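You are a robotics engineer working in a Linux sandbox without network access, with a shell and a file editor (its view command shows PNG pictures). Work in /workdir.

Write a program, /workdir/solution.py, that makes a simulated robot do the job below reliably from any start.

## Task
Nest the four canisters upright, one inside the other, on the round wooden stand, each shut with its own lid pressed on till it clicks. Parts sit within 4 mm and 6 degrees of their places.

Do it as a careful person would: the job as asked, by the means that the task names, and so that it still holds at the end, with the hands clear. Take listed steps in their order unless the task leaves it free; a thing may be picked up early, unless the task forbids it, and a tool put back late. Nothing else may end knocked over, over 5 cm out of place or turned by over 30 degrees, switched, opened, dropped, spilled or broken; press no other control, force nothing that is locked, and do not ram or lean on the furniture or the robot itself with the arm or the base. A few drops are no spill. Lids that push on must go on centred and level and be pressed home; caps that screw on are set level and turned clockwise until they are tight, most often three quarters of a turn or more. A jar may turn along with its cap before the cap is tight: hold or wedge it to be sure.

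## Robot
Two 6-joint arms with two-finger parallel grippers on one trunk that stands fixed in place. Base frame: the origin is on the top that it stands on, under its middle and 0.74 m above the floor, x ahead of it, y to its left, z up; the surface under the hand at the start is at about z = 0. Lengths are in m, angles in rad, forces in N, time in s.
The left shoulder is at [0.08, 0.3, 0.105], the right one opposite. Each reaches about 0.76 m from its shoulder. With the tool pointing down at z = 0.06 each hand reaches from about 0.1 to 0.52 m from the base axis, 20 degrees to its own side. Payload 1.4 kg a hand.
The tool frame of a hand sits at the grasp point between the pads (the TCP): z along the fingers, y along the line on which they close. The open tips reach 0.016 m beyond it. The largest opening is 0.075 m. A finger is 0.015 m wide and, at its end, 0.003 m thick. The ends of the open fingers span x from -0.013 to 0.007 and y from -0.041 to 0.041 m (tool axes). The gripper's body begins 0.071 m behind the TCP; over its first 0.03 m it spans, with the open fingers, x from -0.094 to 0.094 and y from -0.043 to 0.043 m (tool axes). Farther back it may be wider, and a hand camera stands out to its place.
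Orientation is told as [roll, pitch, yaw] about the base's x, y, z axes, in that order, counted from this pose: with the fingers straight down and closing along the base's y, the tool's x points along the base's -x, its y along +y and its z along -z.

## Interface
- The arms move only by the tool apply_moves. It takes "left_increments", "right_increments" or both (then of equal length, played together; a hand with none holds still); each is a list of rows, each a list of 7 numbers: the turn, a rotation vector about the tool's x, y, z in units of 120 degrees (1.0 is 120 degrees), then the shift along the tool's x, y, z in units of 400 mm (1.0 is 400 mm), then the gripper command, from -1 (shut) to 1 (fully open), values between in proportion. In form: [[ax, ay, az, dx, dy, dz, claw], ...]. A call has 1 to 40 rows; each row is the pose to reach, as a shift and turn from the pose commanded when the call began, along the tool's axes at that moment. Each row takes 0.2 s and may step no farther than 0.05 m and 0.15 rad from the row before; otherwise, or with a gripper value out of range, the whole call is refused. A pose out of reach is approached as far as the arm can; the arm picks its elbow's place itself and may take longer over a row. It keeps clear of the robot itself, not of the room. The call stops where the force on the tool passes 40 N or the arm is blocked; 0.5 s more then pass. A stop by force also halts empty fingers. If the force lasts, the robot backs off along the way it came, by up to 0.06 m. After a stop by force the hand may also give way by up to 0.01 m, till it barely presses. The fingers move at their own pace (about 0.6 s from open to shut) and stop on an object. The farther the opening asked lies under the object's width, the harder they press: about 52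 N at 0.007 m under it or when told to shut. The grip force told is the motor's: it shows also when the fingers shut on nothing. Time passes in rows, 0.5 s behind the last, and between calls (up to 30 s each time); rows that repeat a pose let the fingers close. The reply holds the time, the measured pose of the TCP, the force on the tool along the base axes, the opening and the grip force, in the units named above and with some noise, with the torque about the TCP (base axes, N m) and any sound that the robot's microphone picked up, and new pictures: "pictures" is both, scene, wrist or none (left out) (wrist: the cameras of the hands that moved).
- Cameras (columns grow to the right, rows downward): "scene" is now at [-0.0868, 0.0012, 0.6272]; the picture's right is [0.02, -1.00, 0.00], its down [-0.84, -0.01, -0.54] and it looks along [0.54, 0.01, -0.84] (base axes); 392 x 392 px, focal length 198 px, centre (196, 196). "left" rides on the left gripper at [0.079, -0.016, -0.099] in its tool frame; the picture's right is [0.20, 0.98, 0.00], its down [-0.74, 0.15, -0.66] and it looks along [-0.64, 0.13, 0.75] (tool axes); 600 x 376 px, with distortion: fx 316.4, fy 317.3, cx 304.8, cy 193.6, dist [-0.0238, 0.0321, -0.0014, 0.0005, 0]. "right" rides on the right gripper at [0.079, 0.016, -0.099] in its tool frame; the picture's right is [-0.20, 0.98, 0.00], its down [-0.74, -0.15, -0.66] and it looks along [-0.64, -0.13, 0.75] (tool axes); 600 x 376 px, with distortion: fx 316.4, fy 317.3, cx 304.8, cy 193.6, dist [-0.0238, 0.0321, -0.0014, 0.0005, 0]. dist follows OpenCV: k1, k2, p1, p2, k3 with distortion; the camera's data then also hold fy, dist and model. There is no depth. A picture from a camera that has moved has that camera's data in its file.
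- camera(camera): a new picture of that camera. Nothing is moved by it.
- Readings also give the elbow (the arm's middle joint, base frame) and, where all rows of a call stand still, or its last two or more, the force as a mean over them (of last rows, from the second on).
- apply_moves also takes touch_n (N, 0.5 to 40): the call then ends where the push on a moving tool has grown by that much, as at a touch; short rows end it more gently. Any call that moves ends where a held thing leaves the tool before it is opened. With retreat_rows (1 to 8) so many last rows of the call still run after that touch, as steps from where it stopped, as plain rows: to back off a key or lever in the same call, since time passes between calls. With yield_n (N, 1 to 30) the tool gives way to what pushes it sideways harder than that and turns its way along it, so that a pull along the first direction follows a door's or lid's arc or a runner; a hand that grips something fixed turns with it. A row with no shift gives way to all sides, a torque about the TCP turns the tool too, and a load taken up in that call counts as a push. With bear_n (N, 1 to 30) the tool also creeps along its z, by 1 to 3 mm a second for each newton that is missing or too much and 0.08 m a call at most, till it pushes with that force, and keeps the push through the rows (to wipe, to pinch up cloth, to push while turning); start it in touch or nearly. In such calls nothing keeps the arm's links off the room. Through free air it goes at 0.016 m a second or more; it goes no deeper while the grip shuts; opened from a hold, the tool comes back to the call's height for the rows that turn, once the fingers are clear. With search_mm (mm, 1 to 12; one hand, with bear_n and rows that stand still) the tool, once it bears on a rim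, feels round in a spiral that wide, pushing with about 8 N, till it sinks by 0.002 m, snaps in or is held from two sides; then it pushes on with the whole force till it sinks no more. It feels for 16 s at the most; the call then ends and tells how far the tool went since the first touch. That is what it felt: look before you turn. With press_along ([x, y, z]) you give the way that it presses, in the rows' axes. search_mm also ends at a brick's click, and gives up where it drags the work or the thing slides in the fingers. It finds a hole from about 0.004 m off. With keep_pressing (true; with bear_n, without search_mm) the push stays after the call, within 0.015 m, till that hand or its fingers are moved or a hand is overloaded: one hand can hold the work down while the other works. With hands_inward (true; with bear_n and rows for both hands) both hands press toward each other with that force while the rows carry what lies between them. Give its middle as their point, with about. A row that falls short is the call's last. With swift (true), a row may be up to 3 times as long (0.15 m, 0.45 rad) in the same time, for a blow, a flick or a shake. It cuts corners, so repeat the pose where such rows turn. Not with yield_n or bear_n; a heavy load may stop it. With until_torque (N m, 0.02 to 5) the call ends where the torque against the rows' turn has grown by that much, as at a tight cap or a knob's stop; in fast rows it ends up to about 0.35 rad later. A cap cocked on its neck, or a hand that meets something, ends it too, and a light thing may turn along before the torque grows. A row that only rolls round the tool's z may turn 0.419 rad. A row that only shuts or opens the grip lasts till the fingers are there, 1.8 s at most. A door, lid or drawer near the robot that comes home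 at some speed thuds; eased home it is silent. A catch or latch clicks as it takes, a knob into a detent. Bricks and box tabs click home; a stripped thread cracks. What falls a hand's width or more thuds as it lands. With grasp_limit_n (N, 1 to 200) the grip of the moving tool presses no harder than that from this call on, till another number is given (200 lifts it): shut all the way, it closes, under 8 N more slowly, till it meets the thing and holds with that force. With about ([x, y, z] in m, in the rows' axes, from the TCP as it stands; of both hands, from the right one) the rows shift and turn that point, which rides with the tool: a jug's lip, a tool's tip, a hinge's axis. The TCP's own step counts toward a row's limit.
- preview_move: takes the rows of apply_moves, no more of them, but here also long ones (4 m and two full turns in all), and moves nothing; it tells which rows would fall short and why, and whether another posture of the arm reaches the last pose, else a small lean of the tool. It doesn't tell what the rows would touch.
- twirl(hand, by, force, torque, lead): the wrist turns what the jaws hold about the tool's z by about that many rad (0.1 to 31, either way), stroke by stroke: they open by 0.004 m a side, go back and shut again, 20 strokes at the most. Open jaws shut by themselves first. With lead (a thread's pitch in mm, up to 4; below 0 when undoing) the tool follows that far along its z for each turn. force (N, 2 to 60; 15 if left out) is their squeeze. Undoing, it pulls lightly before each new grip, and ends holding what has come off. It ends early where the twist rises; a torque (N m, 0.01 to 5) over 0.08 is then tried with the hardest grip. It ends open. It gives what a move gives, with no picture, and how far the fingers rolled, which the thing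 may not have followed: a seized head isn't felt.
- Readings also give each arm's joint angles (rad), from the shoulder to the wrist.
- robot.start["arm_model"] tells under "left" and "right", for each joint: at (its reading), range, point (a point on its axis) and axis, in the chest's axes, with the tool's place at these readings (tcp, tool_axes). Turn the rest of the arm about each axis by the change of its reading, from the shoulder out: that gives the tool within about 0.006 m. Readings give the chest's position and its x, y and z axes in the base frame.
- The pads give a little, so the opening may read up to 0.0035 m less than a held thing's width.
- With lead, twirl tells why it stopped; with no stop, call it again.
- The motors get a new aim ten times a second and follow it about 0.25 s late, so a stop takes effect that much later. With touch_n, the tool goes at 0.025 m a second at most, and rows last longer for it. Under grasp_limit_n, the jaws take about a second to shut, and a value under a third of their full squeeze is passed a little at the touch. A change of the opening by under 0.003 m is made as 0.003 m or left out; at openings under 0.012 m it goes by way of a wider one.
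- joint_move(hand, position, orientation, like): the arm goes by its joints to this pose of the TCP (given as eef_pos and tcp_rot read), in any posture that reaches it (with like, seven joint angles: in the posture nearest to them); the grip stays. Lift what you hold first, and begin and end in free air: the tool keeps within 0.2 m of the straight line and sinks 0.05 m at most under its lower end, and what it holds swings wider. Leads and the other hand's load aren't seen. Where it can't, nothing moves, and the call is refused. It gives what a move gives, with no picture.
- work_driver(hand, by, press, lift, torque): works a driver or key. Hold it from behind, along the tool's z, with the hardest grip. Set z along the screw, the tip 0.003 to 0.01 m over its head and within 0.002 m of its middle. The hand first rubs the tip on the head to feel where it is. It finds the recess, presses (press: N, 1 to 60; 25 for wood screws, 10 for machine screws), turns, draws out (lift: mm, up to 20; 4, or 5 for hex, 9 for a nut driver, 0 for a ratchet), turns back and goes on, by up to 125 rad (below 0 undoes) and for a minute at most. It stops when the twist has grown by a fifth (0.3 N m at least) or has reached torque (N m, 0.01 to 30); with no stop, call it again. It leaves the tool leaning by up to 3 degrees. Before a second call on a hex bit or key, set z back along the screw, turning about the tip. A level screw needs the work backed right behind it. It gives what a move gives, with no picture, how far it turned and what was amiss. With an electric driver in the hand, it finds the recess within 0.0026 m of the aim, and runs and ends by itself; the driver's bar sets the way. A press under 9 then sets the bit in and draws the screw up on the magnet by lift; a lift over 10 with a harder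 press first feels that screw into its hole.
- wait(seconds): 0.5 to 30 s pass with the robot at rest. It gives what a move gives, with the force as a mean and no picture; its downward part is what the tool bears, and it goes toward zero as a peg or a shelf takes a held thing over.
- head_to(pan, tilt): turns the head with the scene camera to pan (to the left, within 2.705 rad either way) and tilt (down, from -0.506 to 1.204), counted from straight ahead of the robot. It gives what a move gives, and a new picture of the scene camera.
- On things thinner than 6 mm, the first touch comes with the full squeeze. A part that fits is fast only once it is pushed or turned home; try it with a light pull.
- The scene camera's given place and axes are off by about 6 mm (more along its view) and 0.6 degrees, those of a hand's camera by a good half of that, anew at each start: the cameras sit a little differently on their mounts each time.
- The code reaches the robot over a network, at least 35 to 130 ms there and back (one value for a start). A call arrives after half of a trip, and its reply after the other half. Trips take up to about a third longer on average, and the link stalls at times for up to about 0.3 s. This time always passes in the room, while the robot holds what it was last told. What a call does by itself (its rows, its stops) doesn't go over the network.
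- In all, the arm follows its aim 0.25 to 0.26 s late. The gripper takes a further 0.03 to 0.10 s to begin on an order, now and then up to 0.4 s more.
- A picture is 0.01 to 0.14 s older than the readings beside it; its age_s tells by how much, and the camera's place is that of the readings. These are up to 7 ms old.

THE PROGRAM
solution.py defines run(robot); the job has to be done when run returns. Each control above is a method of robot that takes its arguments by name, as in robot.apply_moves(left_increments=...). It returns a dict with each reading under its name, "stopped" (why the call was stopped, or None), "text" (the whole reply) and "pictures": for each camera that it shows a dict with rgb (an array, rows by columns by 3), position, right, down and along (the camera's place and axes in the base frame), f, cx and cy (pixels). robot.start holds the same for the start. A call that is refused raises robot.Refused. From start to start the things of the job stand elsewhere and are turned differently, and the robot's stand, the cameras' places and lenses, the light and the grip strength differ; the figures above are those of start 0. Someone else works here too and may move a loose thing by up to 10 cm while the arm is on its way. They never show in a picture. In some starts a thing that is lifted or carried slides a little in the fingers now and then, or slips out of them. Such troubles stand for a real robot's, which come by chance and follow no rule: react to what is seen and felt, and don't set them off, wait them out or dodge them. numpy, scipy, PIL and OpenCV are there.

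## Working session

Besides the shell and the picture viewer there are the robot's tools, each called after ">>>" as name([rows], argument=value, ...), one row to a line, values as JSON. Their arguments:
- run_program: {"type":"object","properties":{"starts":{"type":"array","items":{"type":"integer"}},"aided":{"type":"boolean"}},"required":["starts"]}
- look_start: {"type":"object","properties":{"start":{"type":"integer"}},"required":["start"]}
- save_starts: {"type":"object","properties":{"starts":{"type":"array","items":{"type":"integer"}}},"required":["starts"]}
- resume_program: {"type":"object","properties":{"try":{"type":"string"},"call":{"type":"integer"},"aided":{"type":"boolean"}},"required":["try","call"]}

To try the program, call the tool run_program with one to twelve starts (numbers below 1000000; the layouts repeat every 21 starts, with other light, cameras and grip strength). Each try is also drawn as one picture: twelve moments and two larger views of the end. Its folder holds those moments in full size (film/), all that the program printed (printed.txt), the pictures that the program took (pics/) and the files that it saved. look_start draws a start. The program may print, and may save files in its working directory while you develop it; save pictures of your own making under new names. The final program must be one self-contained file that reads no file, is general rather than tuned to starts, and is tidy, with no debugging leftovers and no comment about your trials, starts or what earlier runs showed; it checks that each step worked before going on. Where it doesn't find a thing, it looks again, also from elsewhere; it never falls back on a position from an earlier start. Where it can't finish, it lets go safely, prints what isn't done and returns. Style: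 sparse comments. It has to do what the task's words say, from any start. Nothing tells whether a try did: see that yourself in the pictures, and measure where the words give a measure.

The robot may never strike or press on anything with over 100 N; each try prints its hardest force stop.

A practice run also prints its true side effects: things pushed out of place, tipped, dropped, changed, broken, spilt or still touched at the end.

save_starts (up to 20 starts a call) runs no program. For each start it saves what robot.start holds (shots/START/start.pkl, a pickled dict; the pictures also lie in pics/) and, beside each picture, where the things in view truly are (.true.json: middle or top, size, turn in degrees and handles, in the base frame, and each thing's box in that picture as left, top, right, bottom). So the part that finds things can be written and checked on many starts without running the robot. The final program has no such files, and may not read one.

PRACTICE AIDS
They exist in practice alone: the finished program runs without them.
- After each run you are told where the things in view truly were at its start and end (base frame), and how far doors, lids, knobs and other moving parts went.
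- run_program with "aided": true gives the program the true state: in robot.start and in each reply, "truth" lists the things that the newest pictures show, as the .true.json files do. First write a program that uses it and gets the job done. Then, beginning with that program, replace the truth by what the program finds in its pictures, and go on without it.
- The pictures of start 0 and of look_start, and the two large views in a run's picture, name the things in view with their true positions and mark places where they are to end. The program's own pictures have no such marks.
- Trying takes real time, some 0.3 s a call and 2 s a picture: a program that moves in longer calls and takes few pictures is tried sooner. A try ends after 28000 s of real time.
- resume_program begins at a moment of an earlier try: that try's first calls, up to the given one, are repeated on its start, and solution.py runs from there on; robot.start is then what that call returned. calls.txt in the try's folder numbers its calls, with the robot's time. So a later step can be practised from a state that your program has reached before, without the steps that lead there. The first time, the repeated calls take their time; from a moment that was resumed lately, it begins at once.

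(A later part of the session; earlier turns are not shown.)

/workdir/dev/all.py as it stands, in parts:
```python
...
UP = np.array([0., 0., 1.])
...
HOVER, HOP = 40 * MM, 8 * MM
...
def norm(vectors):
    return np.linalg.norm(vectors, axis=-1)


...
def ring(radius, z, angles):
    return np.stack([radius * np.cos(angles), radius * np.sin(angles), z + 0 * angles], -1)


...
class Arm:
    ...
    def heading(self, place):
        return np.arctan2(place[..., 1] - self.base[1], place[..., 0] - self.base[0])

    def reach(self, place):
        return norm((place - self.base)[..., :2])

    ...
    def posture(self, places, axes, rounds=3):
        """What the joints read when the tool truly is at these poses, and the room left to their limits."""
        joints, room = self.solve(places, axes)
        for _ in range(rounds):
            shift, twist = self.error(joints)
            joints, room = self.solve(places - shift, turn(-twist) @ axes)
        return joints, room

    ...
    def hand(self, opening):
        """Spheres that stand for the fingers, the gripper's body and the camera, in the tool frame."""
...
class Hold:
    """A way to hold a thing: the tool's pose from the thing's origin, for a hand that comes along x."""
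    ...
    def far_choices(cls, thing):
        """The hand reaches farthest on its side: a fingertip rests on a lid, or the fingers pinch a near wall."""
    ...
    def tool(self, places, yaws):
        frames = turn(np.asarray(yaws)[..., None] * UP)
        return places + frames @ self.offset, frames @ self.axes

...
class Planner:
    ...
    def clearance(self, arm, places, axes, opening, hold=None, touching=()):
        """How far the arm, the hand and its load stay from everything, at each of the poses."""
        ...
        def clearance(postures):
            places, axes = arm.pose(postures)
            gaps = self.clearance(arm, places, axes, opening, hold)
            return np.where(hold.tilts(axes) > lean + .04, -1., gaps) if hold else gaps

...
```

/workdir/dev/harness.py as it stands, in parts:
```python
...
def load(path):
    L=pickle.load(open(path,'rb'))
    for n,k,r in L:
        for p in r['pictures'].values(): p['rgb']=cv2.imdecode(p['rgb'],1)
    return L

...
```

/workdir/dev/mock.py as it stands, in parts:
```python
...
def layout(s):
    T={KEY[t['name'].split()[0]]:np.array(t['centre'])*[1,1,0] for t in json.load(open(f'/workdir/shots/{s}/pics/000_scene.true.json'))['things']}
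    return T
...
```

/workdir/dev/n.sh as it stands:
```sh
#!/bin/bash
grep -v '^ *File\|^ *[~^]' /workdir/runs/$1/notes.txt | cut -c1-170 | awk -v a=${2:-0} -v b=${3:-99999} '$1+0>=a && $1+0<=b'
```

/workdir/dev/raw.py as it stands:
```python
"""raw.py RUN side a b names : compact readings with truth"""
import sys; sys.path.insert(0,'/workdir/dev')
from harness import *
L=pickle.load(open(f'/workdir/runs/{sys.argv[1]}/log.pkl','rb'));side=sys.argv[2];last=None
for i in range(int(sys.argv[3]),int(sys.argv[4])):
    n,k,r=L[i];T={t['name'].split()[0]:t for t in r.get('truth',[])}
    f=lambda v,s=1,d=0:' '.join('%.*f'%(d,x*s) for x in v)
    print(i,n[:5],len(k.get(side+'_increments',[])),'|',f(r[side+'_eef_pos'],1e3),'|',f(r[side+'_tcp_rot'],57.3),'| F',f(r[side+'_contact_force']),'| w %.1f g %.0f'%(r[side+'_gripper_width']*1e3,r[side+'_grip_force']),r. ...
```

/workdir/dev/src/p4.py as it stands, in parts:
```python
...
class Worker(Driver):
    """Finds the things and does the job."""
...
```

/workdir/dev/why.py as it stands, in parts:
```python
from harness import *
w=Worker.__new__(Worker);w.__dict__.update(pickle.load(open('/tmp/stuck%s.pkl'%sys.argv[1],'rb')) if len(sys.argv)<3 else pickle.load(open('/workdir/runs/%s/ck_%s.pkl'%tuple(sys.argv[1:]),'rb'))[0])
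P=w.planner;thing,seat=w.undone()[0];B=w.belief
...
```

```bash
cd /workdir/dev; cat src/p2.py; cat harness.py; cat mock.py
```

```text
def finger_points(opening, sign, fractions):
    """Points along the four long edges of a finger, in the tool frame."""
    z, near, far, thick = (np.interp(fractions, range(4), column) for column in FINGER.T)
    return np.array([np.c_[x, sign * (opening / 2 + t), z] for x in (near, far) for t in (0 * thick, thick)])


def leeway(joints):
    return np.minimum(joints - JOINT_LOW, JOINT_HIGH - joints).min(-1)


class Arm:
    """One arm: its kinematics, its camera, and where it truly is."""

    def __init__(self, name, belief):
        self.name, self.belief = name, belief
        self.side = 1 if name == 'left' else -1
        self.mirror = np.array([1., self.side, 1.])
        self.base = BASE * self.mirror
        first = len(ERROR_SPREAD) * (self.side < 0)
        self.slot = slice(first, first + len(ERROR_SPREAD))
        self.joints, self.mount, self.trim, self.looked_from = np.zeros((4, 6))
        self.load = self.load_axes = self.errand = self.command = self.view = None
        self.grip, self.load_width, self.free_z, self.tries = FULL_OPENING, 0., 0., 0
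        self.parked = self.in_step = False

    def read(self, reply):
        axes = Rotation.from_euler('xyz', reply[self.name + '_tcp_rot']).as_matrix() @ DOWN
        self.trail([self.solve(np.array(reply[self.name + '_eef_pos']), axes)[0]], PLAY)
        self.opening = reply[self.name + '_gripper_width']

    def trail(self, postures, slack):
        """The base joint has play, so the arm follows only once that is taken up."""
        for posture in postures:
            self.joints = self.joints.clip(posture - slack, posture + slack)

    def heading(self, place):
        return np.arctan2(place[..., 1] - self.base[1], place[..., 0] - self.base[0])

    def reach(self, place):
        return norm((place - self.base)[..., :2])

    def solve(self, place, axes):
        """Joint angles for one or many tool poses, and the room that is left to the arm's limits."""
        axes = axes * np.outer(self.mirror, self.mirror)
        wrist = (place - self.base) * self.mirror + axes @ WRIST
        heading = np.arctan2(wrist[..., 1], wrist[..., 0])
        local = turn(-heading[..., None] * UP) @ axes @ DOWN
        pitch = np.arctan2(local[..., 0, 2], local[..., 2, 2])
        r = norm(wrist[..., :2]) - SHOULDER_R + WRIST_LINK * np.sin(pitch)
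        z = wrist[..., 2] - SHOULDER_Z + WRIST_LINK * np.cos(pitch)
        span = np.hypot(r, z)
        shoulder = np.arctan2(r, z) - np.arccos(
            np.clip((UPPER_ARM ** 2 + span ** 2 - FOREARM ** 2) / (2 * UPPER_ARM * span), -1, 1))
        elbow = np.pi + FOREARM_BEND - np.arccos(
            np.clip((UPPER_ARM ** 2 + FOREARM ** 2 - span ** 2) / (2 * UPPER_ARM * FOREARM), -1, 1))
        joints = np.stack([-heading, shoulder, elbow, np.pi + pitch - shoulder - elbow,
                           np.pi / 2 - np.arcsin(local[..., 1, 2].clip(-1, 1)),
                           np.arctan2(local[..., 1, 0], local[..., 1, 1])], -1)
        return joints, np.minimum(leeway(joints), 5 * (UPPER_ARM + FOREARM - span))

    def skeleton(self, joints):
        """A point on each joint's axis, the axes, and the tool's pose, for one or many postures."""
        first, shoulder, elbow, wrist, tilt, roll = np.moveaxis(joints, -1, 0)[..., None]
        x, y, z = np.eye(3)
        plane = turn(-first * z)
        upper = plane @ turn(shoulder * y)
        fore = plane @ turn((shoulder + elbow - FOREARM_BEND) * y)
        link = plane @ turn((shoulder + elbow + wrist - np.pi) * y)
        hand = link @ turn((tilt - np.pi / 2) * x)
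        tool = hand @ turn(roll * z) @ DOWN
        points = np.cumsum([0 * plane @ z, plane @ [SHOULDER_R, 0, SHOULDER_Z], UPPER_ARM * upper @ z,
                            FOREARM * fore @ z, -WRIST_LINK * link @ z, 0 * plane @ z, -tool @ WRIST], 0)
        points = points * self.mirror + self.base
        axes = np.array([-plane @ z] + [plane @ y] * 3 + [link @ x, hand @ z]) * self.mirror * self.side
        return points[:6], axes, (points[6], tool * np.outer(self.mirror, self.mirror))

    def give(self, joints, force, at=np.zeros(3)):
        """How far the command must lead the joints for a force at a point of the tool frame."""
        points, axes, (place, tool) = self.skeleton(joints)
        return np.moveaxis(np.cross(axes, place + tool @ at - points) @ force, 0, -1) / STIFFNESS

    def sag(self, joints):
        if not self.load:
            return self.give(joints, .5 * UP)
        middle = self.load_axes @ (self.belief.mean[self.load.slot][:3] + self.load.top / 2 * UP)
        return self.give(joints, .5 * UP) + self.give(joints, self.load.weight * UP, middle)

    def lag(self):
        return self.command - self.joints - self.sag(self.joints)

    def error_basis(self, joints):
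        """How each of the errors shifts and turns the tool."""
        points, axes, (place, tool) = self.skeleton(joints)

        def shift(direction):
            return np.concatenate([direction + 0 * place, 0 * place], -1)

        def twist(direction, about):
            return np.concatenate([np.cross(direction, place - about), direction + 0 * place], -1)

        by_joint = np.concatenate([np.cross(axes, place - points), axes], -1)
        upper, fore = np.diff(points[1:4], axis=0)
        masses = [(points[1] + upper / 2, 12), (points[2] + fore / 2, 10), ((points[4] + place) / 2, 11),
                  (place, self.load.weight if self.load else 0)]
        flexes = [by_joint[i] * sum(load * np.cross(axes[i], points[i] - at)[..., 2:] for at, load in masses[i - 1:])
                  for i in (1, 2, 3)]
        gains = by_joint * np.moveaxis(joints - [0, .3, 1.5, 1.2, 1.57, 0], -1, 0)[..., None]
        tool_axes = np.moveaxis(tool, -1, 0)
        return np.stack([*map(shift, np.eye(3)), *(twist(axis, self.base) for axis in np.eye(3)), *by_joint[1:],
                         *gains, *flexes, shift(upper), shift(fore), twist(upper / UPPER_ARM, points[1]),
                         twist(fore / FOREARM, points[2]), twist(np.cross(axes[0], axes[1]), points[1]),
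                         *map(shift, tool_axes), *(twist(axis, place) for axis in tool_axes),
                         *[shift(0 * UP)] * 3], -1)

    def error(self, joints):
        return np.split(self.error_basis(joints) @ self.belief.mean[self.slot], 2, -1)

    def pose(self, joints=None):
        """Where the tool truly is, now or at other readings."""
        joints = self.joints if joints is None else joints
        (place, axes), (shift, twist) = self.skeleton(joints)[2], self.error(joints)
        return place + shift, turn(twist) @ axes

    def posture(self, places, axes, rounds=3):
        """What the joints read when the tool truly is at these poses, and the room left to their limits."""
        joints, room = self.solve(places, axes)
        for _ in range(rounds):
            shift, twist = self.error(joints)
            joints, room = self.solve(places - shift, turn(-twist) @ axes)
        return joints, room

    def state(self, place, axes):
        """A pose as heading, reach, height, yaw against the heading, outward pitch and sideways tilt."""
        heading = self.heading(place)
        tilt, pitch, yaw = Rotation.from_matrix(turn(-heading * UP) @ axes @ DOWN).as_euler('xyz')
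        return np.array([heading, self.reach(place), place[2], yaw, -pitch, tilt])

    def poses(self, states):
        heading, reach, z, yaw, pitch, tilt = states.T
        axes = Rotation.from_euler('xyz', np.stack([tilt, -pitch, heading + yaw], -1)).as_matrix() @ DOWN
        return self.base + ring(reach, z, heading), axes

    def lookout(self, heading, reach, z):
        """The posture at this place whose tool points down most steeply."""
        states = np.array([[heading, reach, z, 0, pitch, 0] for pitch in np.arange(.1, .9, .03)])
        joints, room = self.posture(*self.poses(states), 1)
        return joints[np.argmax(room > .07)]

    def load_frame(self):
        place, axes = self.pose()
        return place, axes @ self.load_axes

    def hold(self):
        """How the hand holds its load."""
        state = self.belief.mean[self.load.slot]
        level = turn(-np.r_[state[3:], 0])
        return Hold(self.load, -level @ state[:3], level @ self.load_axes.T, self.opening, self.opening)

    def aim(self, view, pose=None):
        """Puts the view's camera where it is believed to be."""
        place, axes = pose or self.pose()
        view.eye = place + axes @ ((CAMERA_AT + self.mount[:3]) * self.mirror)
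        view.axes = axes @ (turn(self.mount[3:]) @ turn(CAMERA_TURN) * np.outer(self.mirror, [self.side, 1, 1]))
        view.lens = np.zeros(3) if pose else self.belief.mean[self.slot][-3:]

    def mask_fingers(self, view):
        self.aim(view, (np.zeros(3), np.eye(3)))
        view.blind[:] = 0
        for sign in (-1, 1):
            for section in range(3):
                view.cover(view.blind, finger_points(self.opening, sign, [section, section + 1]).reshape(-1, 3), 5)
        view.cover(view.blind, np.mgrid[-60:9:68, -70:71:140, -90:-58:31].reshape(3, -1).T * MM, 6)

    def calibrate_mount(self, views):
        """Finds how the camera sits on the hand from the outline of the fully open fingers."""
        points, tangents = [], []
        for sign in (-1, 1):
            for edge, stop in ((1, 1.95), (2, 1.8)):
                fractions = np.linspace(.05, stop, 18)
                line = finger_points(FULL_OPENING, sign, fractions)[edge]
                points.append(line)
                tangents.append(finger_points(FULL_OPENING, sign, fractions + .01)[edge] - line)
            points.append(finger_points(FULL_OPENING, sign, [0])[:2].mean(0))
            tangents.append([[0, MM, 0]])
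        points, tangents = np.vstack(points), 1e3 * np.vstack(tangents)
        tool = np.zeros(3), np.eye(3)
        view = views[0]
        self.mount = np.zeros(6)
        self.aim(view, tool)
        normals = view.normals(points, tangents)
        shifts = np.mgrid[-8:9, -8:9, -8:9].reshape(3, -1).T * 1.5 * MM
        pixels = view.project(points - shifts[:, None] * self.mirror)
        score = 0
        for each in views:
            grey = cv2.GaussianBlur(np.log(each.light), (0, 0), 1.6).mean(2)
            slope = abs((view.read(np.dstack(np.gradient(grey)[::-1]), pixels) * normals).sum(-1))
            score = score + (slope / (slope + .02)).mean(1)
        self.mount[:3] = shifts[score.argmax()]
        stiffness = np.diag(np.repeat([3 * MM, .005], 3) ** -2.)
        for reach in (4, 3, 2, 1.5, 1, 1):
            self.aim(view, tool)
            pixels, normals = view.project(points), view.normals(points, tangents)
            offsets, scores = np.array([each.nearest_edges(pixels, normals, reach) for each in views]).swapaxes(0, 1)
            by_shift = view.by_shift(points, normals)
            rows = np.c_[-by_shift * self.mirror, np.cross(by_shift, points - view.eye) * self.mirror * self.side]
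            weighted = rows.T * 4 / len(views)
            self.mount += np.linalg.solve(weighted * scores.sum(0) @ rows + stiffness,
                                          weighted @ (scores * offsets).sum(0) - stiffness @ self.mount)

    def links(self, joints):
        """Spheres along the arm's links: their middles and radii."""
        points, _, (place, tool) = self.skeleton(joints)
        grip = place + tool @ [WRIST[0], 0, -.11]
        parts = [(points[0], points[1], 3, .05), (points[1], points[2], 9, .036), (points[2], points[3], 8, .05),
                 (points[3], points[4], 3, .042), (points[4], grip, 3, .034)]
        middles = np.concatenate([np.linspace(a, b, count, axis=-2) for a, b, count, _ in parts], -2)
        return middles, np.concatenate([[radius] * count for _, _, count, radius in parts])

    def hand(self, opening):
        """Spheres that stand for the fingers, the gripper's body and the camera, in the tool frame."""
        fingers = [finger_points(opening, sign, np.r_[0, .33, .67, 1:2:.25, 2, 3]).reshape(-1, 3) for sign in (-1, 1)]
        body = np.mgrid[-84:-3:20, -33:34:22, -91:-71:19].reshape(3, -1).T * MM
        camera = CAMERA_AT * self.mirror
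        stalk = np.linspace(camera, [WRIST[0], 0, -.14], 6)[1:]
        middles = np.vstack(fingers + [body, stalk, camera])
        return middles, np.r_[np.zeros(2 * len(fingers[0])), [10 * MM] * (len(body) + len(stalk)), 21 * MM]


"""Development wrapper: records calls, prints belief against truth."""
import pickle,time,sys,traceback
SRC=''.join(open(f'/workdir/dev/src/p{i}.py').read() for i in (1,2,3,4))
import types,os,linecache
if not os.path.exists('/workdir/dev/all.py') or open('/workdir/dev/all.py').read()!=SRC: open('/workdir/dev/all.py','w').write(SRC)
if os.environ.get('SUBS'):
    for a,b in eval(open('/workdir/dev/subs.py').read())[os.environ['SUBS']]: assert a in SRC,a;SRC=SRC.replace(a,b)
nest=sys.modules['nest']=types.ModuleType('nest');G=nest.__dict__
exec(compile(SRC,'/workdir/dev/all.py','exec'),G);globals().update({k:v for k,v in G.items() if not k.startswith('__')})
np.set_printoptions(precision=1,suppress=True,linewidth=200)
KEY={'wooden':'stand','flour':'flour canister','sugar':'sugar canister','coffee':'coffee canister','tea':'tea canister','large':'large lid','medium':'medium lid','small':'small lid','tiny':'tiny lid'}
class Rec:
    def __init__(s,robot):
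        s.r=robot;s.start=robot.start;s.Refused=robot.Refused;s.log=[('start',{},robot.start)];s.T={};s.upd(robot.start);s.pics=0
    def upd(s,r):
        for t in r.get('truth',[]):
            k=t['name'].split()[0]
            if k in KEY: s.T[KEY[k]]=t
    def __getattr__(s,n):
        if n=='preview_move': return s.r.preview_move
        def f(**k):
            r=getattr(s.r,n)(**k);s.log.append((n,k,r));s.upd(r);s.pics+=len(r.get('pictures') or ())
            if r.get('stopped') or r.get('heard'): say('   !',r.get('stopped'),r.get('heard'))
            if 'out of reach' in r['text']: say('   ! short',r['text'].split('as far as the arm can:')[1].split('\n')[0][:120])
            return r
        return f
    def save(s):
        L=[]
        for n,k,r in s.log:
            r=dict(r);r['text']=r.get('text','').split('time_s')[0][:400]
            r['pictures']={c:dict(p,rgb=cv2.imencode('.png',p['rgb'])[1]) for c,p in (r.get('pictures') or {}).items()}
            L.append((n,k,r))
        pickle.dump(L,open('log.pkl','wb'))
REC=[None];OUT=[]
def say(*a): OUT.append('%3d '%(BASE_CALL[0]+len(REC[0].log)-1)+' '.join(map(str,a)))
def short(x):
    if isinstance(x,(Thing,Arm)): return x.name.replace(' canister','')
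    if isinstance(x,Hold): return '%s p%.2f y%.0f'%(short(x.thing),x.pitch,x.offset[1]*1e3)
    if isinstance(x,np.ndarray): return str((x*1e3).round(1))
    if isinstance(x,float): return '%.3f'%x
    if isinstance(x,(list,tuple)): return '[%d]'%len(x)
    return str(x)
def wrap(cls,name,after=None,before=True):
    f=getattr(cls,name)
    def g(self,*a,**k):
        if before: say(name,*map(short,a))
        try: o=f(self,*a,**k)
        except Trouble as e:
            if not getattr(e,'told',0): say('   TROUBLE in',name,e);e.told=1
            raise
        if after: after(self,o,*a)
        return o
    setattr(cls,name,g)
def foot(n):
    t=REC[0].T[n];return np.array([*t['centre'][:2],t['foot_top_z'][0]])
def rel(w,a,b):
    T=REC[0].T
    if a.name in T and b.name in T:
        return 'true %s tilt %s'%(short(foot(a.name)-foot(b.name)),T[a.name]['tilt'])
    return ''
def after_observe(w,o,arm,view,*a):
    for t in o:
        if o[t] is False and t.name in REC[0].T: say('    MISS',short(t),FITS.get(t.name),'off by %.0f'%(norm(w.belief.place(t)-foot(t.name))*1e3))
        if o[t] and t.seat and o.get(t.seat) and not t.holder and sys._getframe(2).f_code.co_name=='centre': say('    check',short(t),rel(w,t,t.seat),'believed',short(w.belief.place(t)-w.belief.place(t.seat)))
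    say('    see',' '.join('%s%s%s'%(t.name[:3],{True:'+',False:'-',None:'?'}[r],FITS.get(t.name,'')) for t,r in o.items() if r is not None or t.name in FITS));FITS.clear();BEST.clear()
FITS={};BEST={}
def after_fit(b,o,t,*a):
    if o and o[3]+.3*o[4]>BEST.get(t.name,-9):
        BEST[t.name]=o[3]+.3*o[4];FITS[t.name]='%d/%d/%.1f'%(o[3]*100,o[4]*100,norm(o[0][:3])*1e3)
def after_search(w,o,*a):
    say('    found',[(t.name[:3],int(norm((w.belief.place(t)-foot(t.name))[:2])*1e3) if t.name in REC[0].T else '') for t in w.belief.present if t.found and not t.confirmed])
def after_lower(w,h,arm,seat,*a):
    say('    rests at',short(h),'held tilt',short(w.belief.mean[arm.load.slot][3:]),'w %.1f'%(arm.opening*1e3))
def after_deliver(w,o,arm,seat):
    if isinstance(seat,Thing):
        if seat.lid: say('    shut',short(seat))
    checkpoint(w)
def after_pick(w,o,arm,hold,yaw):
    say('    held',short(w.belief.mean[hold.thing.slot]),'planned',short(-hold.offset),'w %.1f'%(arm.opening*1e3),'lag',short(arm.lag()))
STATES=[]
def bare(w):
    V=[a.view for a in w.arms]
    for a in w.arms: a.view=None
    d=pickle.dumps(({k:v for k,v in w.__dict__.items() if k not in('robot','first_view')},REC[0].T))
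    for a,v in zip(w.arms,V): a.view=v
    return d
def keep_states():
    f=Worker.observe
    def g(w,arm,reply,*a):
        i=[i for i,l in enumerate(REC[0].log) if l[2] is reply][0]
        STATES.append((i,arm.name,sys._getframe(3).f_code.co_name,bare(w)));return f(w,arm,reply,*a)
    Worker.observe=g
SP=[]
def after_follow(b,o,t,view):
    (pl,sc),(_,st)=SP[-2:];err=norm((b.place(t)-foot(t.name))[:2])*1e3 if t.name in REC[0].T else -1
    if o: say('    => MOVED',short(t),'%.2f/%.2f err %.0f'%(sc,st,err))
    elif sc>st+.05 or err>20: say('    stays',short(t),'%.2f/%.2f err %.0f'%(sc,st,err))
def instrument():
    keep_states()
    wrap(Belief,'spot',lambda b,o,*a:SP.append(o),False);wrap(Belief,'follow',after_follow,False)
    for n in ('sweep','inspect','park','lose','advance','drag','fetch'): wrap(Worker,n)
    wrap(Worker,'pick',after_pick);wrap(Worker,'deliver',after_deliver);wrap(Worker,'let_go',lambda w,o,arm:say('    let go',short(o-w.belief.place(arm.errand)) if isinstance(arm.errand,Thing) else ''),False);wrap(Worker,'grasp',before=False);wrap(Worker,'centre',lambda w,o,t,seat:(t.in_place and say('    =>',short(t),rel(w,t,seat).replace('true ',''),'nudges',t.nudges),checkpoint(w)),False);wrap(Worker,'unload');wrap(Worker,'survey',lambda w,o:checkpoint(w));wrap(Worker,'search',after_search)
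    wrap(Worker,'observe',after_observe,False);wrap(Belief,'fit',after_fit,False)
    wrap(Driver,'bear_down',lambda w,o,arm,f:say('    bear',f,'z %.1f'%(arm.pose()[0][2]*1e3),short(arm.pose()[0][:2]),o[arm.name+'_contact_force']),False)
def main(robot,job=None,tail=12):
    REC[0]=r=Rec(robot);t0=time.time();c0=time.process_time()
    try: (job or G['run'])(r)
    except Exception: say('Traceback',' < '.join('%s:%d'%(f.name,f.lineno) for f in traceback.extract_tb(sys.exc_info()[2])[::-1] if f.name!='g'),repr(sys.exc_info()[1]))
    say('calls',len(r.log),'pics',r.pics,'real %.0f cpu %.0f'%(time.time()-t0,time.process_time()-c0))
    r.save();pickle.dump(STATES,open('states.pkl','wb'));open('notes.txt','w').write('\n'.join(OUT)+'\n')
    K=[' '.join(l.replace('TROUBLE in','T').replace('canister','').replace('tilt 0','').split())[:110] for l in OUT if 'TROUBLE' in l or '=>' in l or ('!' in l and 'snap' not in l and 'left the' not in l) or 'Traceback' in l or ' calls ' in l]
    K=[l for k,l in enumerate(K) if k==0 or l.split()[1:]!=K[k-1].split()[1:]];print('; '.join(K[-tail:]))
def load(path):
    L=pickle.load(open(path,'rb'))
    for n,k,r in L:
        for p in r['pictures'].values(): p['rgb']=cv2.imdecode(p['rgb'],1)
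    return L

def checkpoint(w):
    open('ck_%d.pkl'%(BASE_CALL[0]+len(REC[0].log)-1),'wb').write(bare(w))
BASE_CALL=[0]
def restore(robot,run,call):
    w=Worker.__new__(Worker);d,T=pickle.load(open(f'/workdir/runs/{run}/ck_{call}.pkl','rb'));w.__dict__.update(d);w.robot=robot
    robot.T={**T,**robot.T};BASE_CALL[0]=call;w.take(robot.start);w.sounds='';w.calls=call;w.planner.__dict__.setdefault('steepest',1.)
    for a in w.arms: a.__dict__={**Arm(a.name,w.belief).__dict__,**a.__dict__}
    for t in w.things.values(): t.__dict__={**Thing(t.name,0).__dict__,**t.__dict__}
    for a in w.arms:
        p=dict(pickle.load(open('/workdir/shots/0/start.pkl','rb'))['pictures'][a.name]);a.view=View(p)
    return w
"""Kinematic mock: perfect perception, teleporting things; tests the planner."""
from harness import *
import harness,json
class MockRobot:
    class Refused(Exception): pass
    def __init__(s,start): s.start=start
def layout(s):
    T={KEY[t['name'].split()[0]]:np.array(t['centre'])*[1,1,0] for t in json.load(open(f'/workdir/shots/{s}/pics/000_scene.true.json'))['things']}
    return T
class Mock(Worker):
    def __init__(s,seed,T):
        st=pickle.load(open(f'/workdir/shots/{seed%21}/start.pkl','rb'))
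        super().__init__(MockRobot(st));s.notes=[];s.seed=seed;s.T=T;s.fails=0
        for a in s.arms: a.view=View(st['pictures'][a.name])
    def survey(s):
        for n,p in s.T.items(): s.belief.put(s.things[n],p,.001);s.things[n].confirmed=True
        for a in s.arms:
            a.joints=a.command=a.lookout(1.65*a.side,.22,.21);a.parked=a.in_step=True
        s.planner.table=ConvexHull(np.vstack([s.belief.place(t)+ring(t.radius,0,around(16)) for t in s.belief.present]+[a.base for a in s.arms])[:,:2]).equations
    def drive(s,arm,j):
        room=leeway(j)
        if room.min()<-.005: s.notes.append('ROOM%.3f'%room.min())
        arm.joints=arm.command=j[-1];return 0*j[-1]
    def bear_down(s,arm,f): s.sounds+='snap'
    def get_in_step(s,arm): arm.in_step=True
    def set_grip(s,arm,o,f=0): arm.grip=o;arm.opening=o if o else s.w
    def travel(s,arm,*goals):
        try: super().travel(arm,*goals)
        except Trouble:
            st=np.array([arm.state(*arm.pose()),arm.state(*arm.pose(goals[0]))])
            s.notes.append('NOWAY %s %s %s %s %s'%(sys._getframe(1).f_code.co_name,arm.name,st.round(2).tolist(),s.planner.clearance(arm,*arm.poses(st),arm.opening,arm.load and arm.hold()).round(3).tolist(),arm.load and arm.load.name));raise SystemError
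    def snapshot(s,arm): return None
    def glance(s,*a): return 0
    def observe(s,arm,reply,things,reach=0): return {t:True for t in things}
    def find_all(s): pass
    def advance(s,*a):
        try: super().advance(*a)
        except Trouble as e:
            for a in s.arms: a.view=None
            pickle.dump({k:v for k,v in s.__dict__.items() if k not in('robot','first_view')},open('/tmp/stuck%d.pkl'%s.seed,'wb'))
            raise SystemError('STUCK '+str(e))
    def land(s,arm,seat,yaw,goal,h):
        t=arm.load;super().land(arm,seat,yaw,goal,h);s.belief.put(t,goal,.001)
    def grasp(s,arm,hold,yaw,rise):
        s.w=hold.width;s.notes.append('%s:%s/%.2f'%(arm.name[0],hold.thing.name[:3],hold.pitch));super().grasp(arm,hold,yaw,rise)
    def drag(s,arm,hold,yaw,spot):
        s.w=0;s.notes.append('%s:DRAG %s/%.2f>(%.2f,%.2f)'%(arm.name[0],hold.thing.name[:3],hold.pitch,*spot[:2]));super().drag(arm,hold,yaw,spot);s.belief.put(hold.thing,spot,.001);hold.thing.confirmed=True
    def send(s,arm,j,**k): arm.joints=arm.command=j[-1]-arm.give(j[-1],-3*UP)
    def fetch(s,*a): super().fetch(*a);s.notes[-1]+='FETCH'
    def deliver(s,arm,seat):
        if not isinstance(seat,Thing): s.notes[-1]+='>(%.2f,%.2f)'%tuple(seat[:2])
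        super().deliver(arm,seat)
def shuffle(T,seed):
    "someone moves one thing by up to 10 cm"
    r=np.random.default_rng(seed);names=[n for n in T if n!='stand']
    while True:
        n=r.choice(names);a=r.uniform(0,7);p=T[n]+r.uniform(.05,.1)*np.array([np.cos(a),np.sin(a),0])
        if all(norm(p-q)>THINGS[n][1]+THINGS[m][1]+.01 for m,q in T.items() if m!=n) and min(norm(abs(p)-BASE)-.08,norm(p)-.08)>THINGS[n][1] and p[0]>.05: T[n]=p;return n
if __name__=='__main__':
    for s in map(int,sys.argv[1:]):
        T=layout(s%21);moved=shuffle(T,s) if s>20 else ''
        w=Mock(s,T);t0=time.time()
        try: w.work()
        except (Trouble,SystemError) as e: w.notes.append('TROUBLE '+str(e))
        print(s,'OK ' if not w.undone() else 'FAIL',moved[:3],' '.join(w.notes),'%.0fs'%(time.time()-t0),flush=True)
```

```bash
cd /workdir/dev; ./n.sh 043_start74 0 60 | grep -v ' see ' | head -50; python why.py 043_start74 47 2>&1 | cut -c1-250 | head -30; ls ../runs/043_start74
```

```text
  0 survey
  2 park left
  5 park right
  8 search [3]
  8     found [('sta', 21), ('flo', 31), ('sug', 24), ('cof', 18), ('tea', 45), ('lar', 21), ('med', 20), ('sma', 33), ('tin', 12)]
  8 sweep
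  8 park right
 27 park left
 47 advance tiny lid tea
 47    TROUBLE in advance no way to bring the tiny lid to the tea canister
 47 advance tiny lid tea
 47    TROUBLE in advance no way to bring the tiny lid to the tea canister
 47 advance tiny lid tea
 47    TROUBLE in advance no way to bring the tiny lid to the tea canister
 47 advance tiny lid tea
 47    TROUBLE in advance no way to bring the tiny lid to the tea canister
 47 advance tiny lid tea
 47    TROUBLE in advance no way to bring the tiny lid to the tea canister
 47 advance tiny lid tea
 47    TROUBLE in advance no way to bring the tiny lid to the tea canister
 47 advance tiny lid tea
 47    TROUBLE in advance no way to bring the tiny lid to the tea canister
 47 park left
 47 park right
 48 park left
 48 park right
 48 calls 49 pics 20 real 441 cpu 277
tiny lid tea canister [('sta', [0.43, -0.22]), ('flo', [0.32, -0.47]), ('sug', [0.22, -0.17]), ('cof', [0.16, 0.0]), ('tea', [0.76, -0.59]), ('lar', [0.36, 0.05]), ('med', [0.55, -0.42]), ('sma', [0.76, -0.34]), ('tin', [0.1, 0.12])]
left reach 0.18 1.13
  0.05 pick 9 1 25 2 25 4 25 0 20 | put . . . . . . . . .
  0.20 pick -5 -4 16 16 25 18 25 11 19 | put . . . . . . . . .
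  0.33 pick -15 -13 9 15 25 25 25 23 19 | put . . . . . . . . .
  0.46 pick -24 -20 4 13 25 25 25 25 20 | put . . . . . . . . .
  0.60 pick -32 -25 0 12 25 25 25 25 13 | put . . . . . . . . .
  0.74 pick -37 -29 -2 11 25 25 25 25 . | put . . . . . . . . .
  0.86 pick . -31 -3 11 23 23 23 . . | put . . . . . . . . .
right reach 0.42 0.76
  0.05 pick -31 -26 -25 -6 -31 6 -33 9 -35 | put . . . . . . . . .
  0.20 pick -17 -25 -13 -17 -19 -7 -16 -7 -16 | put . . . . . . . . .
  0.33 pick -11 -35 -8 -26 -6 -23 -6 -23 0 | put . . . . . . . . .
  0.46 pick -12 -43 -4 -33 -4 -36 -4 -40 8 | put . . . . . . . . .
  0.60 pick -12 -49 -20 -45 -21 -55 -21 -58 14 | put . . . . . . . . .
  0.74 pick -12 -53 -20 -57 -39 -71 -20 -75 17 | put . . . . . . . . .
  0.86 pick -10 -55 -19 -72 -55 -81 -19 -84 14 | put . . . . . . . . .
1.5
tiny lid [([0.22, 0.12], 1.5), ([0.34, -0.08], 1.5), ([0.26, -0.04], 1.5), ([0.44, -0.38], 1.5), ([0.42, -0.08], 1.5), ([0.5, -0.04], 1.5), ([0.32, -0.32], 1.5), ([0.48, -0.54], 1.5), ([0.56, -0.08], 1.5), ([0.28, 0.16], 1.5), ([0.6, -0.28], 1.5), ([
tea canister [([0.26, -0.04], 5), ([0.22, 0.12], 5), ([0.28, 0.16], 5), ([0.32, -0.08], 5), ([0.5, -0.04], 5), ([0.42, -0.06], 5), ([0.56, -0.08], 5), ([0.3, -0.26], 5), ([0.6, -0.16], 5), ([0.34, -0.32], 5), ([0.6, -0.24], 5), ([0.42, -0.36], 5), ([
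route from now [('left', [1.61, 0.22, 0.21, 0.01, 0.26, -0.01], array([0.1])), ('right', [-0.7, 0.36, 0.21, 0.03, 0.29, -0.03], array([0.1]))]
calls.txt
ck_47.pkl
film
film.png
log.pkl
notes.txt
pics
printed.txt
solution.py
states.pkl
```

```bash
cd /workdir/dev; python - <<'E'
from mock import *
for s in range(21):
    T=layout(s)
    print(s,' '.join('%s %.3f'%(n[:3],min(norm((abs(p)-BASE)[:2]),9)) for n,p in T.items() if norm((abs(p)-BASE)[:2])>.54))
E
```

```text
0 sma 0.564
1 flo 0.577 sug 0.574 tea 0.555
2 lar 0.598
3 sug 0.573
4 tea 0.615 med 0.591 sma 0.637
5 lar 0.687
6 
7 sma 0.609
8 
9 flo 0.544 tea 0.562
10 lar 0.570 sma 0.663
11 tea 0.733 sma 0.686
12 flo 0.548
13 tin 0.628
14 tea 0.591 med 0.555 sma 0.771
15 flo 0.547
16 sug 0.622 tea 0.582
17 
18 sug 0.605
19 flo 0.607
20 sug 0.597
```

```bash
cd /workdir/dev; cat > far.py <<'E'
from harness import *
np.set_printoptions(precision=3,suppress=True,linewidth=200)
w=Worker.__new__(Worker);d,T=pickle.load(open('/workdir/runs/%s/ck_%s.pkl'%tuple(sys.argv[1:3]),'rb'));w.__dict__.update(d)
P=w.planner;B=w.belief;thing=[t for t in B.present if t.name.startswith(sys.argv[3])][0]
print('true',T[thing.name]['centre'],'believed',B.place(thing),'sd',np.sqrt(np.diag(B.cov)[thing.slot]),thing.confirmed)
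for t in B.present: print(t.name,(B.place(t)[:2]-T[t.name]['centre'][:2]).round(3),end='; ')
print()
arm=min(w.arms,key=lambda a:a.reach(B.place(thing)))
place0=B.place(thing)
for d in (0,-.01,-.02,-.03):
    place=place0+ring(d,0,arm.heading(place0));print('reach',arm.reach(place))
    B.mean[thing.slot][:2]=place[:2]
    for hold in Hold.far_choices(thing):
        yaw=arm.heading(place);path=np.vstack([place+HOVER/2*UP,place-ring(np.arange(0,.3,.01),0,yaw+0*np.arange(0,.3,.01))])
        places,axes=hold.tool(path,np.full(len(path),yaw))
        gaps=P.clearance(arm,places,axes,hold.opening,hold,(thing,));room=arm.posture(places,axes,1)[1]
        middles, radii = arm.hand(hold.opening);hand = places[:, None] + middles @ axes.swapaxes(1, 2)
        low=(hand[..., 2] - radii).min(1)
        if room[:2].min()>-.05: print('  %.2f open %.0f'%(hold.pitch,hold.opening*1e3),'room',room[:3],'gaps',gaps[[0,1,2,5,10,15,20]],'low',low[1].round(4),middles[(hand[1,:,2]-radii).argmin()])
E
python far.py 043_start74 47 tea
```

```text
true [0.741, -0.571, 0.021] believed [ 0.76  -0.587  0.   ] sd [0.006 0.006 0.    0.001 0.001] True
stand [ 0.007 -0.006]; flour canister [ 0.006 -0.008]; sugar canister [ 0.008 -0.002]; coffee canister [ 0.009 -0.   ]; tea canister [ 0.019 -0.016]; large lid [ 0.01  -0.003]; medium lid [ 0.008 -0.01 ]; small lid [ 0.01 -0.01]; tiny lid [0.01  0.003]; 
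reach 0.7564856107744319
  0.90 open 33 room [-0.03   0.014  0.063] gaps [-0.021 -0.031  0.004  0.015  0.015  0.009  0.002] low 0.0049 [0.006 0.019 0.015]
  0.90 open 33 room [-0.03  -0.03   0.043] gaps [-0.021 -0.031  0.004  0.015  0.015  0.008 -0.017] low 0.0049 [ 0.006 -0.019  0.015]
  0.95 open 36 room [0.042 0.057 0.106] gaps [-0.012 -0.006  0.012  0.012  0.012  0.004 -0.003] low 0.0015 [0.006 0.021 0.015]
  0.95 open 36 room [0.023 0.039 0.088] gaps [-0.012 -0.006  0.01   0.012  0.012 -0.005 -0.023] low 0.0015 [ 0.006 -0.021  0.015]
  1.00 open 40 room [0.085 0.097 0.146] gaps [ 0.014  0.005  0.008  0.008  0.007 -0.002 -0.012] low -0.002 [0.006 0.023 0.015]
  1.00 open 40 room [0.067 0.08  0.129] gaps [ 0.01  -0.001  0.008  0.008  0.005 -0.018 -0.03 ] low -0.002 [ 0.006 -0.023  0.015]
  1.05 open 45 room [0.124 0.134 0.183] gaps [ 0.017  0.004  0.004  0.004  0.002 -0.008 -0.023] low -0.0058 [0.006 0.025 0.015]
  1.05 open 45 room [0.107 0.119 0.168] gaps [ 0.011 -0.001  0.004  0.004 -0.007 -0.03  -0.041] low -0.0058 [ 0.006 -0.025  0.015]
  1.10 open 49 room [0.16  0.168 0.217] gaps [ 0.016  0.     0.     0.    -0.006 -0.012 -0.032] low -0.0099 [0.006 0.027 0.015]
  1.10 open 49 room [0.145 0.154 0.203] gaps [ 0.008 -0.004 -0.003 -0.002 -0.019 -0.043 -0.052] low -0.0099 [ 0.006 -0.027  0.015]
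  1.15 open 54 room [0.193 0.198 0.247] gaps [ 0.012 -0.004 -0.004 -0.004 -0.007 -0.021 -0.035] low -0.0141 [0.006 0.03  0.015]
  1.15 open 54 room [0.179 0.186 0.235] gaps [ 0.001 -0.011 -0.011 -0.012 -0.031 -0.056 -0.063] low -0.0141 [ 0.006 -0.03   0.015]
  1.20 open 59 room [0.222 0.224 0.274] gaps [ 0.007 -0.009 -0.009 -0.009 -0.011 -0.029 -0.035] low -0.0185 [0.006 0.032 0.015]
  1.20 open 59 room [0.21  0.214 0.263] gaps [-0.007 -0.019 -0.019 -0.022 -0.043 -0.069 -0.074] low -0.0185 [ 0.006 -0.032  0.015]
reach 0.7464856107744319
  0.85 open 29 room [-0.03   0.016  0.065] gaps [-0.015 -0.025  0.012  0.018  0.018  0.012  0.001] low 0.008 [0.006 0.017 0.015]
  0.85 open 29 room [-0.03  -0.03   0.044] gaps [-0.015 -0.025  0.012  0.018  0.018  0.017 -0.016] low 0.008 [ 0.006 -0.017  0.015]
  0.90 open 33 room [0.046 0.063 0.112] gaps [-0.001  0.004  0.015  0.015  0.015  0.008 -0.001] low 0.0049 [0.006 0.019 0.015]
  0.90 open 33 room [0.025 0.043 0.092] gaps [-0.001  0.004  0.015  0.015  0.015  0.006 -0.025] low 0.0049 [ 0.006 -0.019  0.015]
  0.95 open 36 room [0.091 0.106 0.155] gaps [ 0.023  0.012  0.012  0.012  0.011  0.003 -0.003] low 0.0015 [0.006 0.021 0.015]
  0.95 open 36 room [0.072 0.088 0.136] gaps [ 0.021  0.01   0.012  0.012  0.012 -0.006 -0.033] low 0.0015 [ 0.006 -0.021  0.015]
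  1.00 open 40 room [0.134 0.146 0.195] gaps [ 0.028  0.008  0.008  0.008  0.004 -0.002 -0.013] low -0.002 [0.006 0.023 0.015]
  1.00 open 40 room [0.116 0.129 0.178] gaps [ 0.022  0.008  0.008  0.008  0.003 -0.018 -0.038] low -0.002 [ 0.006 -0.023  0.015]
  1.05 open 45 room [0.173 0.183 0.232] gaps [ 0.024  0.004  0.004  0.004 -0.003 -0.01  -0.024] low -0.0058 [0.006 0.025 0.015]
  1.05 open 45 room [0.156 0.168 0.217] gaps [ 0.017  0.004  0.004  0.004 -0.009 -0.03  -0.043] low -0.0058 [ 0.006 -0.025  0.015]
  1.10 open 49 room [0.209 0.217 0.266] gaps [ 0.02   0.     0.     0.    -0.006 -0.018 -0.033] low -0.0099 [0.006 0.027 0.015]
  1.10 open 49 room [0.194 0.203 0.252] gaps [ 0.01  -0.003 -0.001 -0.004 -0.02  -0.043 -0.051] low -0.0099 [ 0.006 -0.027  0.015]
  1.15 open 54 room [0.242 0.247 0.296] gaps [ 0.016 -0.004 -0.004 -0.004 -0.014 -0.023 -0.036] low -0.0141 [0.006 0.03  0.015]
  1.15 open 54 room [0.229 0.235 0.284] gaps [ 0.003 -0.011 -0.009 -0.014 -0.032 -0.056 -0.063] low -0.0141 [ 0.006 -0.03   0.015]
  1.20 open 59 room [0.271 0.274 0.323] gaps [ 0.011 -0.009 -0.009 -0.009 -0.017 -0.031 -0.036] low -0.0185 [0.006 0.032 0.015]
  1.20 open 59 room [0.26  0.263 0.313] gaps [-0.005 -0.019 -0.017 -0.025 -0.044 -0.069 -0.074] low -0.0185 [ 0.006 -0.032  0.015]
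reach 0.7364856107744318
  0.80 open 26 room [-0.03   0.016  0.065] gaps [-0.01  -0.02   0.017  0.021  0.021  0.013  0.002] low 0.0108 [0.006 0.016 0.015]
  0.80 open 26 room [-0.03  -0.03   0.043] gaps [-0.01  -0.02   0.016  0.021  0.021  0.021 -0.013] low 0.0108 [ 0.006 -0.016  0.015]
  0.85 open 29 room [0.046 0.065 0.114] gaps [0.006 0.012 0.018 0.018 0.018 0.01  0.001] low 0.008 [0.006 0.017 0.015]
  0.85 open 29 room [0.024 0.044 0.093] gaps [ 0.005  0.012  0.018  0.018  0.018  0.011 -0.022] low 0.008 [ 0.006 -0.017  0.015]
  0.90 open 33 room [0.094 0.112 0.16 ] gaps [ 0.031  0.015  0.015  0.015  0.015  0.006 -0.003] low 0.0049 [0.006 0.019 0.015]
  0.90 open 33 room [0.074 0.092 0.14 ] gaps [ 0.029  0.015  0.015  0.015  0.015 -0.001 -0.032] low 0.0049 [ 0.006 -0.019  0.015]
  0.95 open 36 room [0.14  0.155 0.204] gaps [ 0.032  0.012  0.012  0.012  0.009  0.001 -0.005] low 0.0015 [0.006 0.021 0.015]
  0.95 open 36 room [0.12  0.136 0.185] gaps [ 0.031  0.012  0.012  0.012  0.009 -0.013 -0.041] low 0.0015 [ 0.006 -0.021  0.015]
  1.00 open 40 room [0.182 0.195 0.244] gaps [ 0.028  0.008  0.008  0.008  0.002 -0.004 -0.014] low -0.002 [0.006 0.023 0.015]
  1.00 open 40 room [0.164 0.178 0.227] gaps [ 0.026  0.008  0.008  0.008 -0.004 -0.024 -0.048] low -0.002 [ 0.006 -0.023  0.015]
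  1.05 open 45 room [0.222 0.232 0.282] gaps [ 0.024  0.004  0.004  0.004 -0.003 -0.014 -0.025] low -0.0058 [0.006 0.025 0.015]
  1.05 open 45 room [0.205 0.217 0.266] gaps [ 0.02   0.004  0.004  0.004 -0.017 -0.034 -0.052] low -0.0058 [ 0.006 -0.025  0.015]
  1.10 open 49 room [0.258 0.266 0.315] gaps [ 0.02   0.     0.     0.    -0.011 -0.023 -0.034] low -0.0099 [0.006 0.027 0.015]
  1.10 open 49 room [0.243 0.252 0.301] gaps [ 0.013 -0.001  0.    -0.004 -0.028 -0.043 -0.057] low -0.0099 [ 0.006 -0.027  0.015]
  1.15 open 54 room [0.291 0.296 0.346] gaps [ 0.016 -0.004 -0.004 -0.004 -0.015 -0.026 -0.035] low -0.0141 [0.006 0.03  0.015]
  1.15 open 54 room [0.278 0.284 0.333] gaps [ 0.006 -0.009 -0.008 -0.015 -0.035 -0.056 -0.063] low -0.0141 [ 0.006 -0.03   0.015]
  1.20 open 59 room [0.32  0.323 0.372] gaps [ 0.011 -0.009 -0.009 -0.009 -0.023 -0.033 -0.035] low -0.0185 [0.006 0.032 0.015]
  1.20 open 59 room [0.309 0.313 0.362] gaps [-0.002 -0.017 -0.017 -0.025 -0.043 -0.069 -0.074] low -0.0185 [ 0.006 -0.032  0.015]
reach 0.7264856107744319
  0.75 open 23 room [-0.03   0.013  0.062] gaps [-0.005 -0.015  0.02   0.023  0.023  0.013 -0.003] low 0.0134 [0.006 0.014 0.015]
  0.75 open 23 room [-0.033 -0.03   0.039] gaps [-0.005 -0.015  0.018  0.023  0.023  0.019 -0.008] low 0.0134 [ 0.006 -0.014  0.015]
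  0.80 open 26 room [0.044 0.065 0.114] gaps [ 0.008  0.017  0.021  0.021  0.021  0.009 -0.003] low 0.0108 [0.006 0.016 0.015]
  0.80 open 26 room [0.021 0.043 0.091] gaps [ 0.008  0.016  0.021  0.021  0.021  0.017 -0.016] low 0.0108 [ 0.006 -0.016  0.015]
  0.85 open 29 room [0.095 0.114 0.163] gaps [ 0.038  0.018  0.018  0.018  0.018  0.006 -0.003] low 0.008 [0.006 0.017 0.015]
  0.85 open 29 room [0.073 0.093 0.141] gaps [ 0.033  0.018  0.018  0.018  0.018  0.005 -0.024] low 0.008 [ 0.006 -0.017  0.015]
  0.90 open 33 room [0.143 0.16  0.209] gaps [ 0.035  0.015  0.015  0.015  0.013  0.003 -0.003] low 0.0049 [0.006 0.019 0.015]
  0.90 open 33 room [0.122 0.14  0.189] gaps [ 0.035  0.015  0.015  0.015  0.015 -0.006 -0.033] low 0.0049 [ 0.006 -0.019  0.015]
  0.95 open 36 room [0.188 0.204 0.253] gaps [ 0.032  0.012  0.012  0.012  0.007  0.001 -0.008] low 0.0015 [0.006 0.021 0.015]
  0.95 open 36 room [0.169 0.185 0.234] gaps [ 0.032  0.012  0.012  0.012  0.003 -0.018 -0.041] low 0.0015 [ 0.006 -0.021  0.015]
  1.00 open 40 room [0.231 0.244 0.293] gaps [ 0.028  0.008  0.008  0.008  0.002 -0.007 -0.016] low -0.002 [0.006 0.023 0.015]
  1.00 open 40 room [0.213 0.227 0.276] gaps [ 0.028  0.008  0.008  0.008 -0.011 -0.029 -0.05 ] low -0.002 [ 0.006 -0.023  0.015]
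  1.05 open 45 room [0.271 0.282 0.331] gaps [ 0.024  0.004  0.004  0.004 -0.004 -0.018 -0.025] low -0.0058 [0.006 0.025 0.015]
  1.05 open 45 room [0.254 0.266 0.315] gaps [ 0.023  0.004  0.004  0.002 -0.024 -0.041 -0.059] low -0.0058 [ 0.006 -0.025  0.015]
  1.10 open 49 room [0.307 0.315 0.365] gaps [ 0.02   0.     0.     0.    -0.011 -0.027 -0.033] low -0.0099 [0.006 0.027 0.015]
  1.10 open 49 room [0.292 0.301 0.35 ] gaps [ 0.014  0.    -0.002 -0.009 -0.037 -0.049 -0.066] low -0.0099 [ 0.006 -0.027  0.015]
  1.15 open 54 room [0.34  0.346 0.395] gaps [ 0.016 -0.004 -0.004 -0.004 -0.018 -0.03  -0.034] low -0.0141 [0.006 0.03  0.015]
  1.15 open 54 room [0.327 0.333 0.383] gaps [ 0.004 -0.008 -0.012 -0.02  -0.045 -0.056 -0.07 ] low -0.0141 [ 0.006 -0.03   0.015]
  1.20 open 59 room [0.37  0.372 0.422] gaps [ 0.011 -0.009 -0.009 -0.009 -0.024 -0.033 -0.033] low -0.0185 [0.006 0.032 0.015]
  1.20 open 59 room [0.358 0.362 0.411] gaps [-0.006 -0.017 -0.022 -0.028 -0.05  -0.069 -0.074] low -0.0185 [ 0.006 -0.032  0.015]
```

```bash
cd /workdir/dev; ./n.sh 043_start77 205 262 | cut -c1-150; python raw.py 043_start77 right 222 230 small 2>&1 | cut -c1-220
```

```text
205     bear 0.0 z 10.4 [ 672.2 -349.2] [-0.1, 0.7, 1.1]
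206     bear 0.0 z 10.6 [ 672.2 -349.7] [0.6, 0.2, 0.6]
208 inspect small lid
208 park left
211     MISS small lid 4/-4/10.3 off by 112
211     see med+66/87/1.3 sma-4/-4/10.3
211 lose small lid
211 park left
211 park right
214 search [2]
214     found [('sma', 28)]
214 inspect small lid
214 park left
216     see sma+64/91/18.2
216 advance small lid coffee
216 park left
217 drag right small lid p1.05 y0 -0.132 [ 719.  -351.6    0. ]
220     see sma+48/60/1.5
224     see sma+48/55/0.6
227     bear 10.0 z 14.7 [ 779.9 -394.6] [1.6, -0.1, 8.7]
228    ! stopped in row 7 (right hand): the force on the tool passed its limit at 41 N (the readings are from after the stop); the commanded pose is n
228    TROUBLE in drag stopped in row 7 (right hand): the force on the tool passed its limit at 41 N (the readings are from after the stop); the comma
230 advance small lid coffee
230 park left
231 drag right small lid p1.00 y0 -0.131 [ 717.9 -351.2    0. ]
234     see sma+50/61/0.7
239     see sma+52/54/0.5
241     bear 10.0 z 16.2 [ 780.5 -395.8] [3.2, -1.4, 9.4]
243     bear 0.0 z 22.6 [ 674.4 -342.4] [-1.1, -0.7, 0.2]
244     bear 0.0 z 23.6 [ 674.8 -343.2] [0.8, -0.3, 0.0]
246 inspect small lid
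246 park left
249     see med+65/87/0.4 sma+60/87/2.4
249 advance small lid coffee
249 park left
250     stays flour 0.09/-1.00 err 6
250     stays small lid 0.25/-1.00 err 8
250 drag right small lid p0.70 y0 -0.077 [ 631.5 -370.7    0. ]
253     see sma+56/70/0.5 med+65/87/1.1
257     see sma+54/61/0.4
259     bear 10.0 z 21.1 [ 676.2 -347.2] [1.4, 0.2, 8.1]
261     bear 0.0 z 25.6 [ 591.7 -369.4] [-2.4, 0.4, 0.9]
262     bear 0.0 z 26.2 [ 592.2 -369.6] [-0.2, 0.0, 0.1]
222 apply 7 | 783 -380 33 | 61 -2 -99 | F -1 1 1 | w 0.0 g 42   sma(822 -393 0 t0)
223 apply 5 | 782 -382 23 | 60 -2 -99 | F -4 1 1 | w 0.0 g 42   sma(822 -393 0 t0)
224 apply 1 | 782 -382 23 | 60 -2 -99 | F -5 1 1 | w 0.0 g 42   sma(822 -393 0 t0)
225 apply 3 | 784 -382 25 | 61 -1 -99 | F 1 1 0 | w 0.0 g 42   sma(822 -393 0 t0)
226 apply 6 | 782 -383 20 | 60 -2 -99 | F 0 0 1 | w 0.0 g 42   sma(822 -393 0 t0)
227 apply 5 | 780 -382 13 | 59 -2 -99 | F 2 -0 9 | w 0.0 g 42   sma(822 -393 0 t0)
228 apply 18 | 759 -370 10 | 59 -1 -98 | F -6 1 1 | w 0.0 g 0  stopped in row 7 (right hand): the force on the tool passed  sma(822 -393 0 t0)
229 apply 6 | 754 -370 10 | 56 -1 -98 | F -2 1 -1 | w 0.0 g 0   sma(822 -393 0 t0)
```

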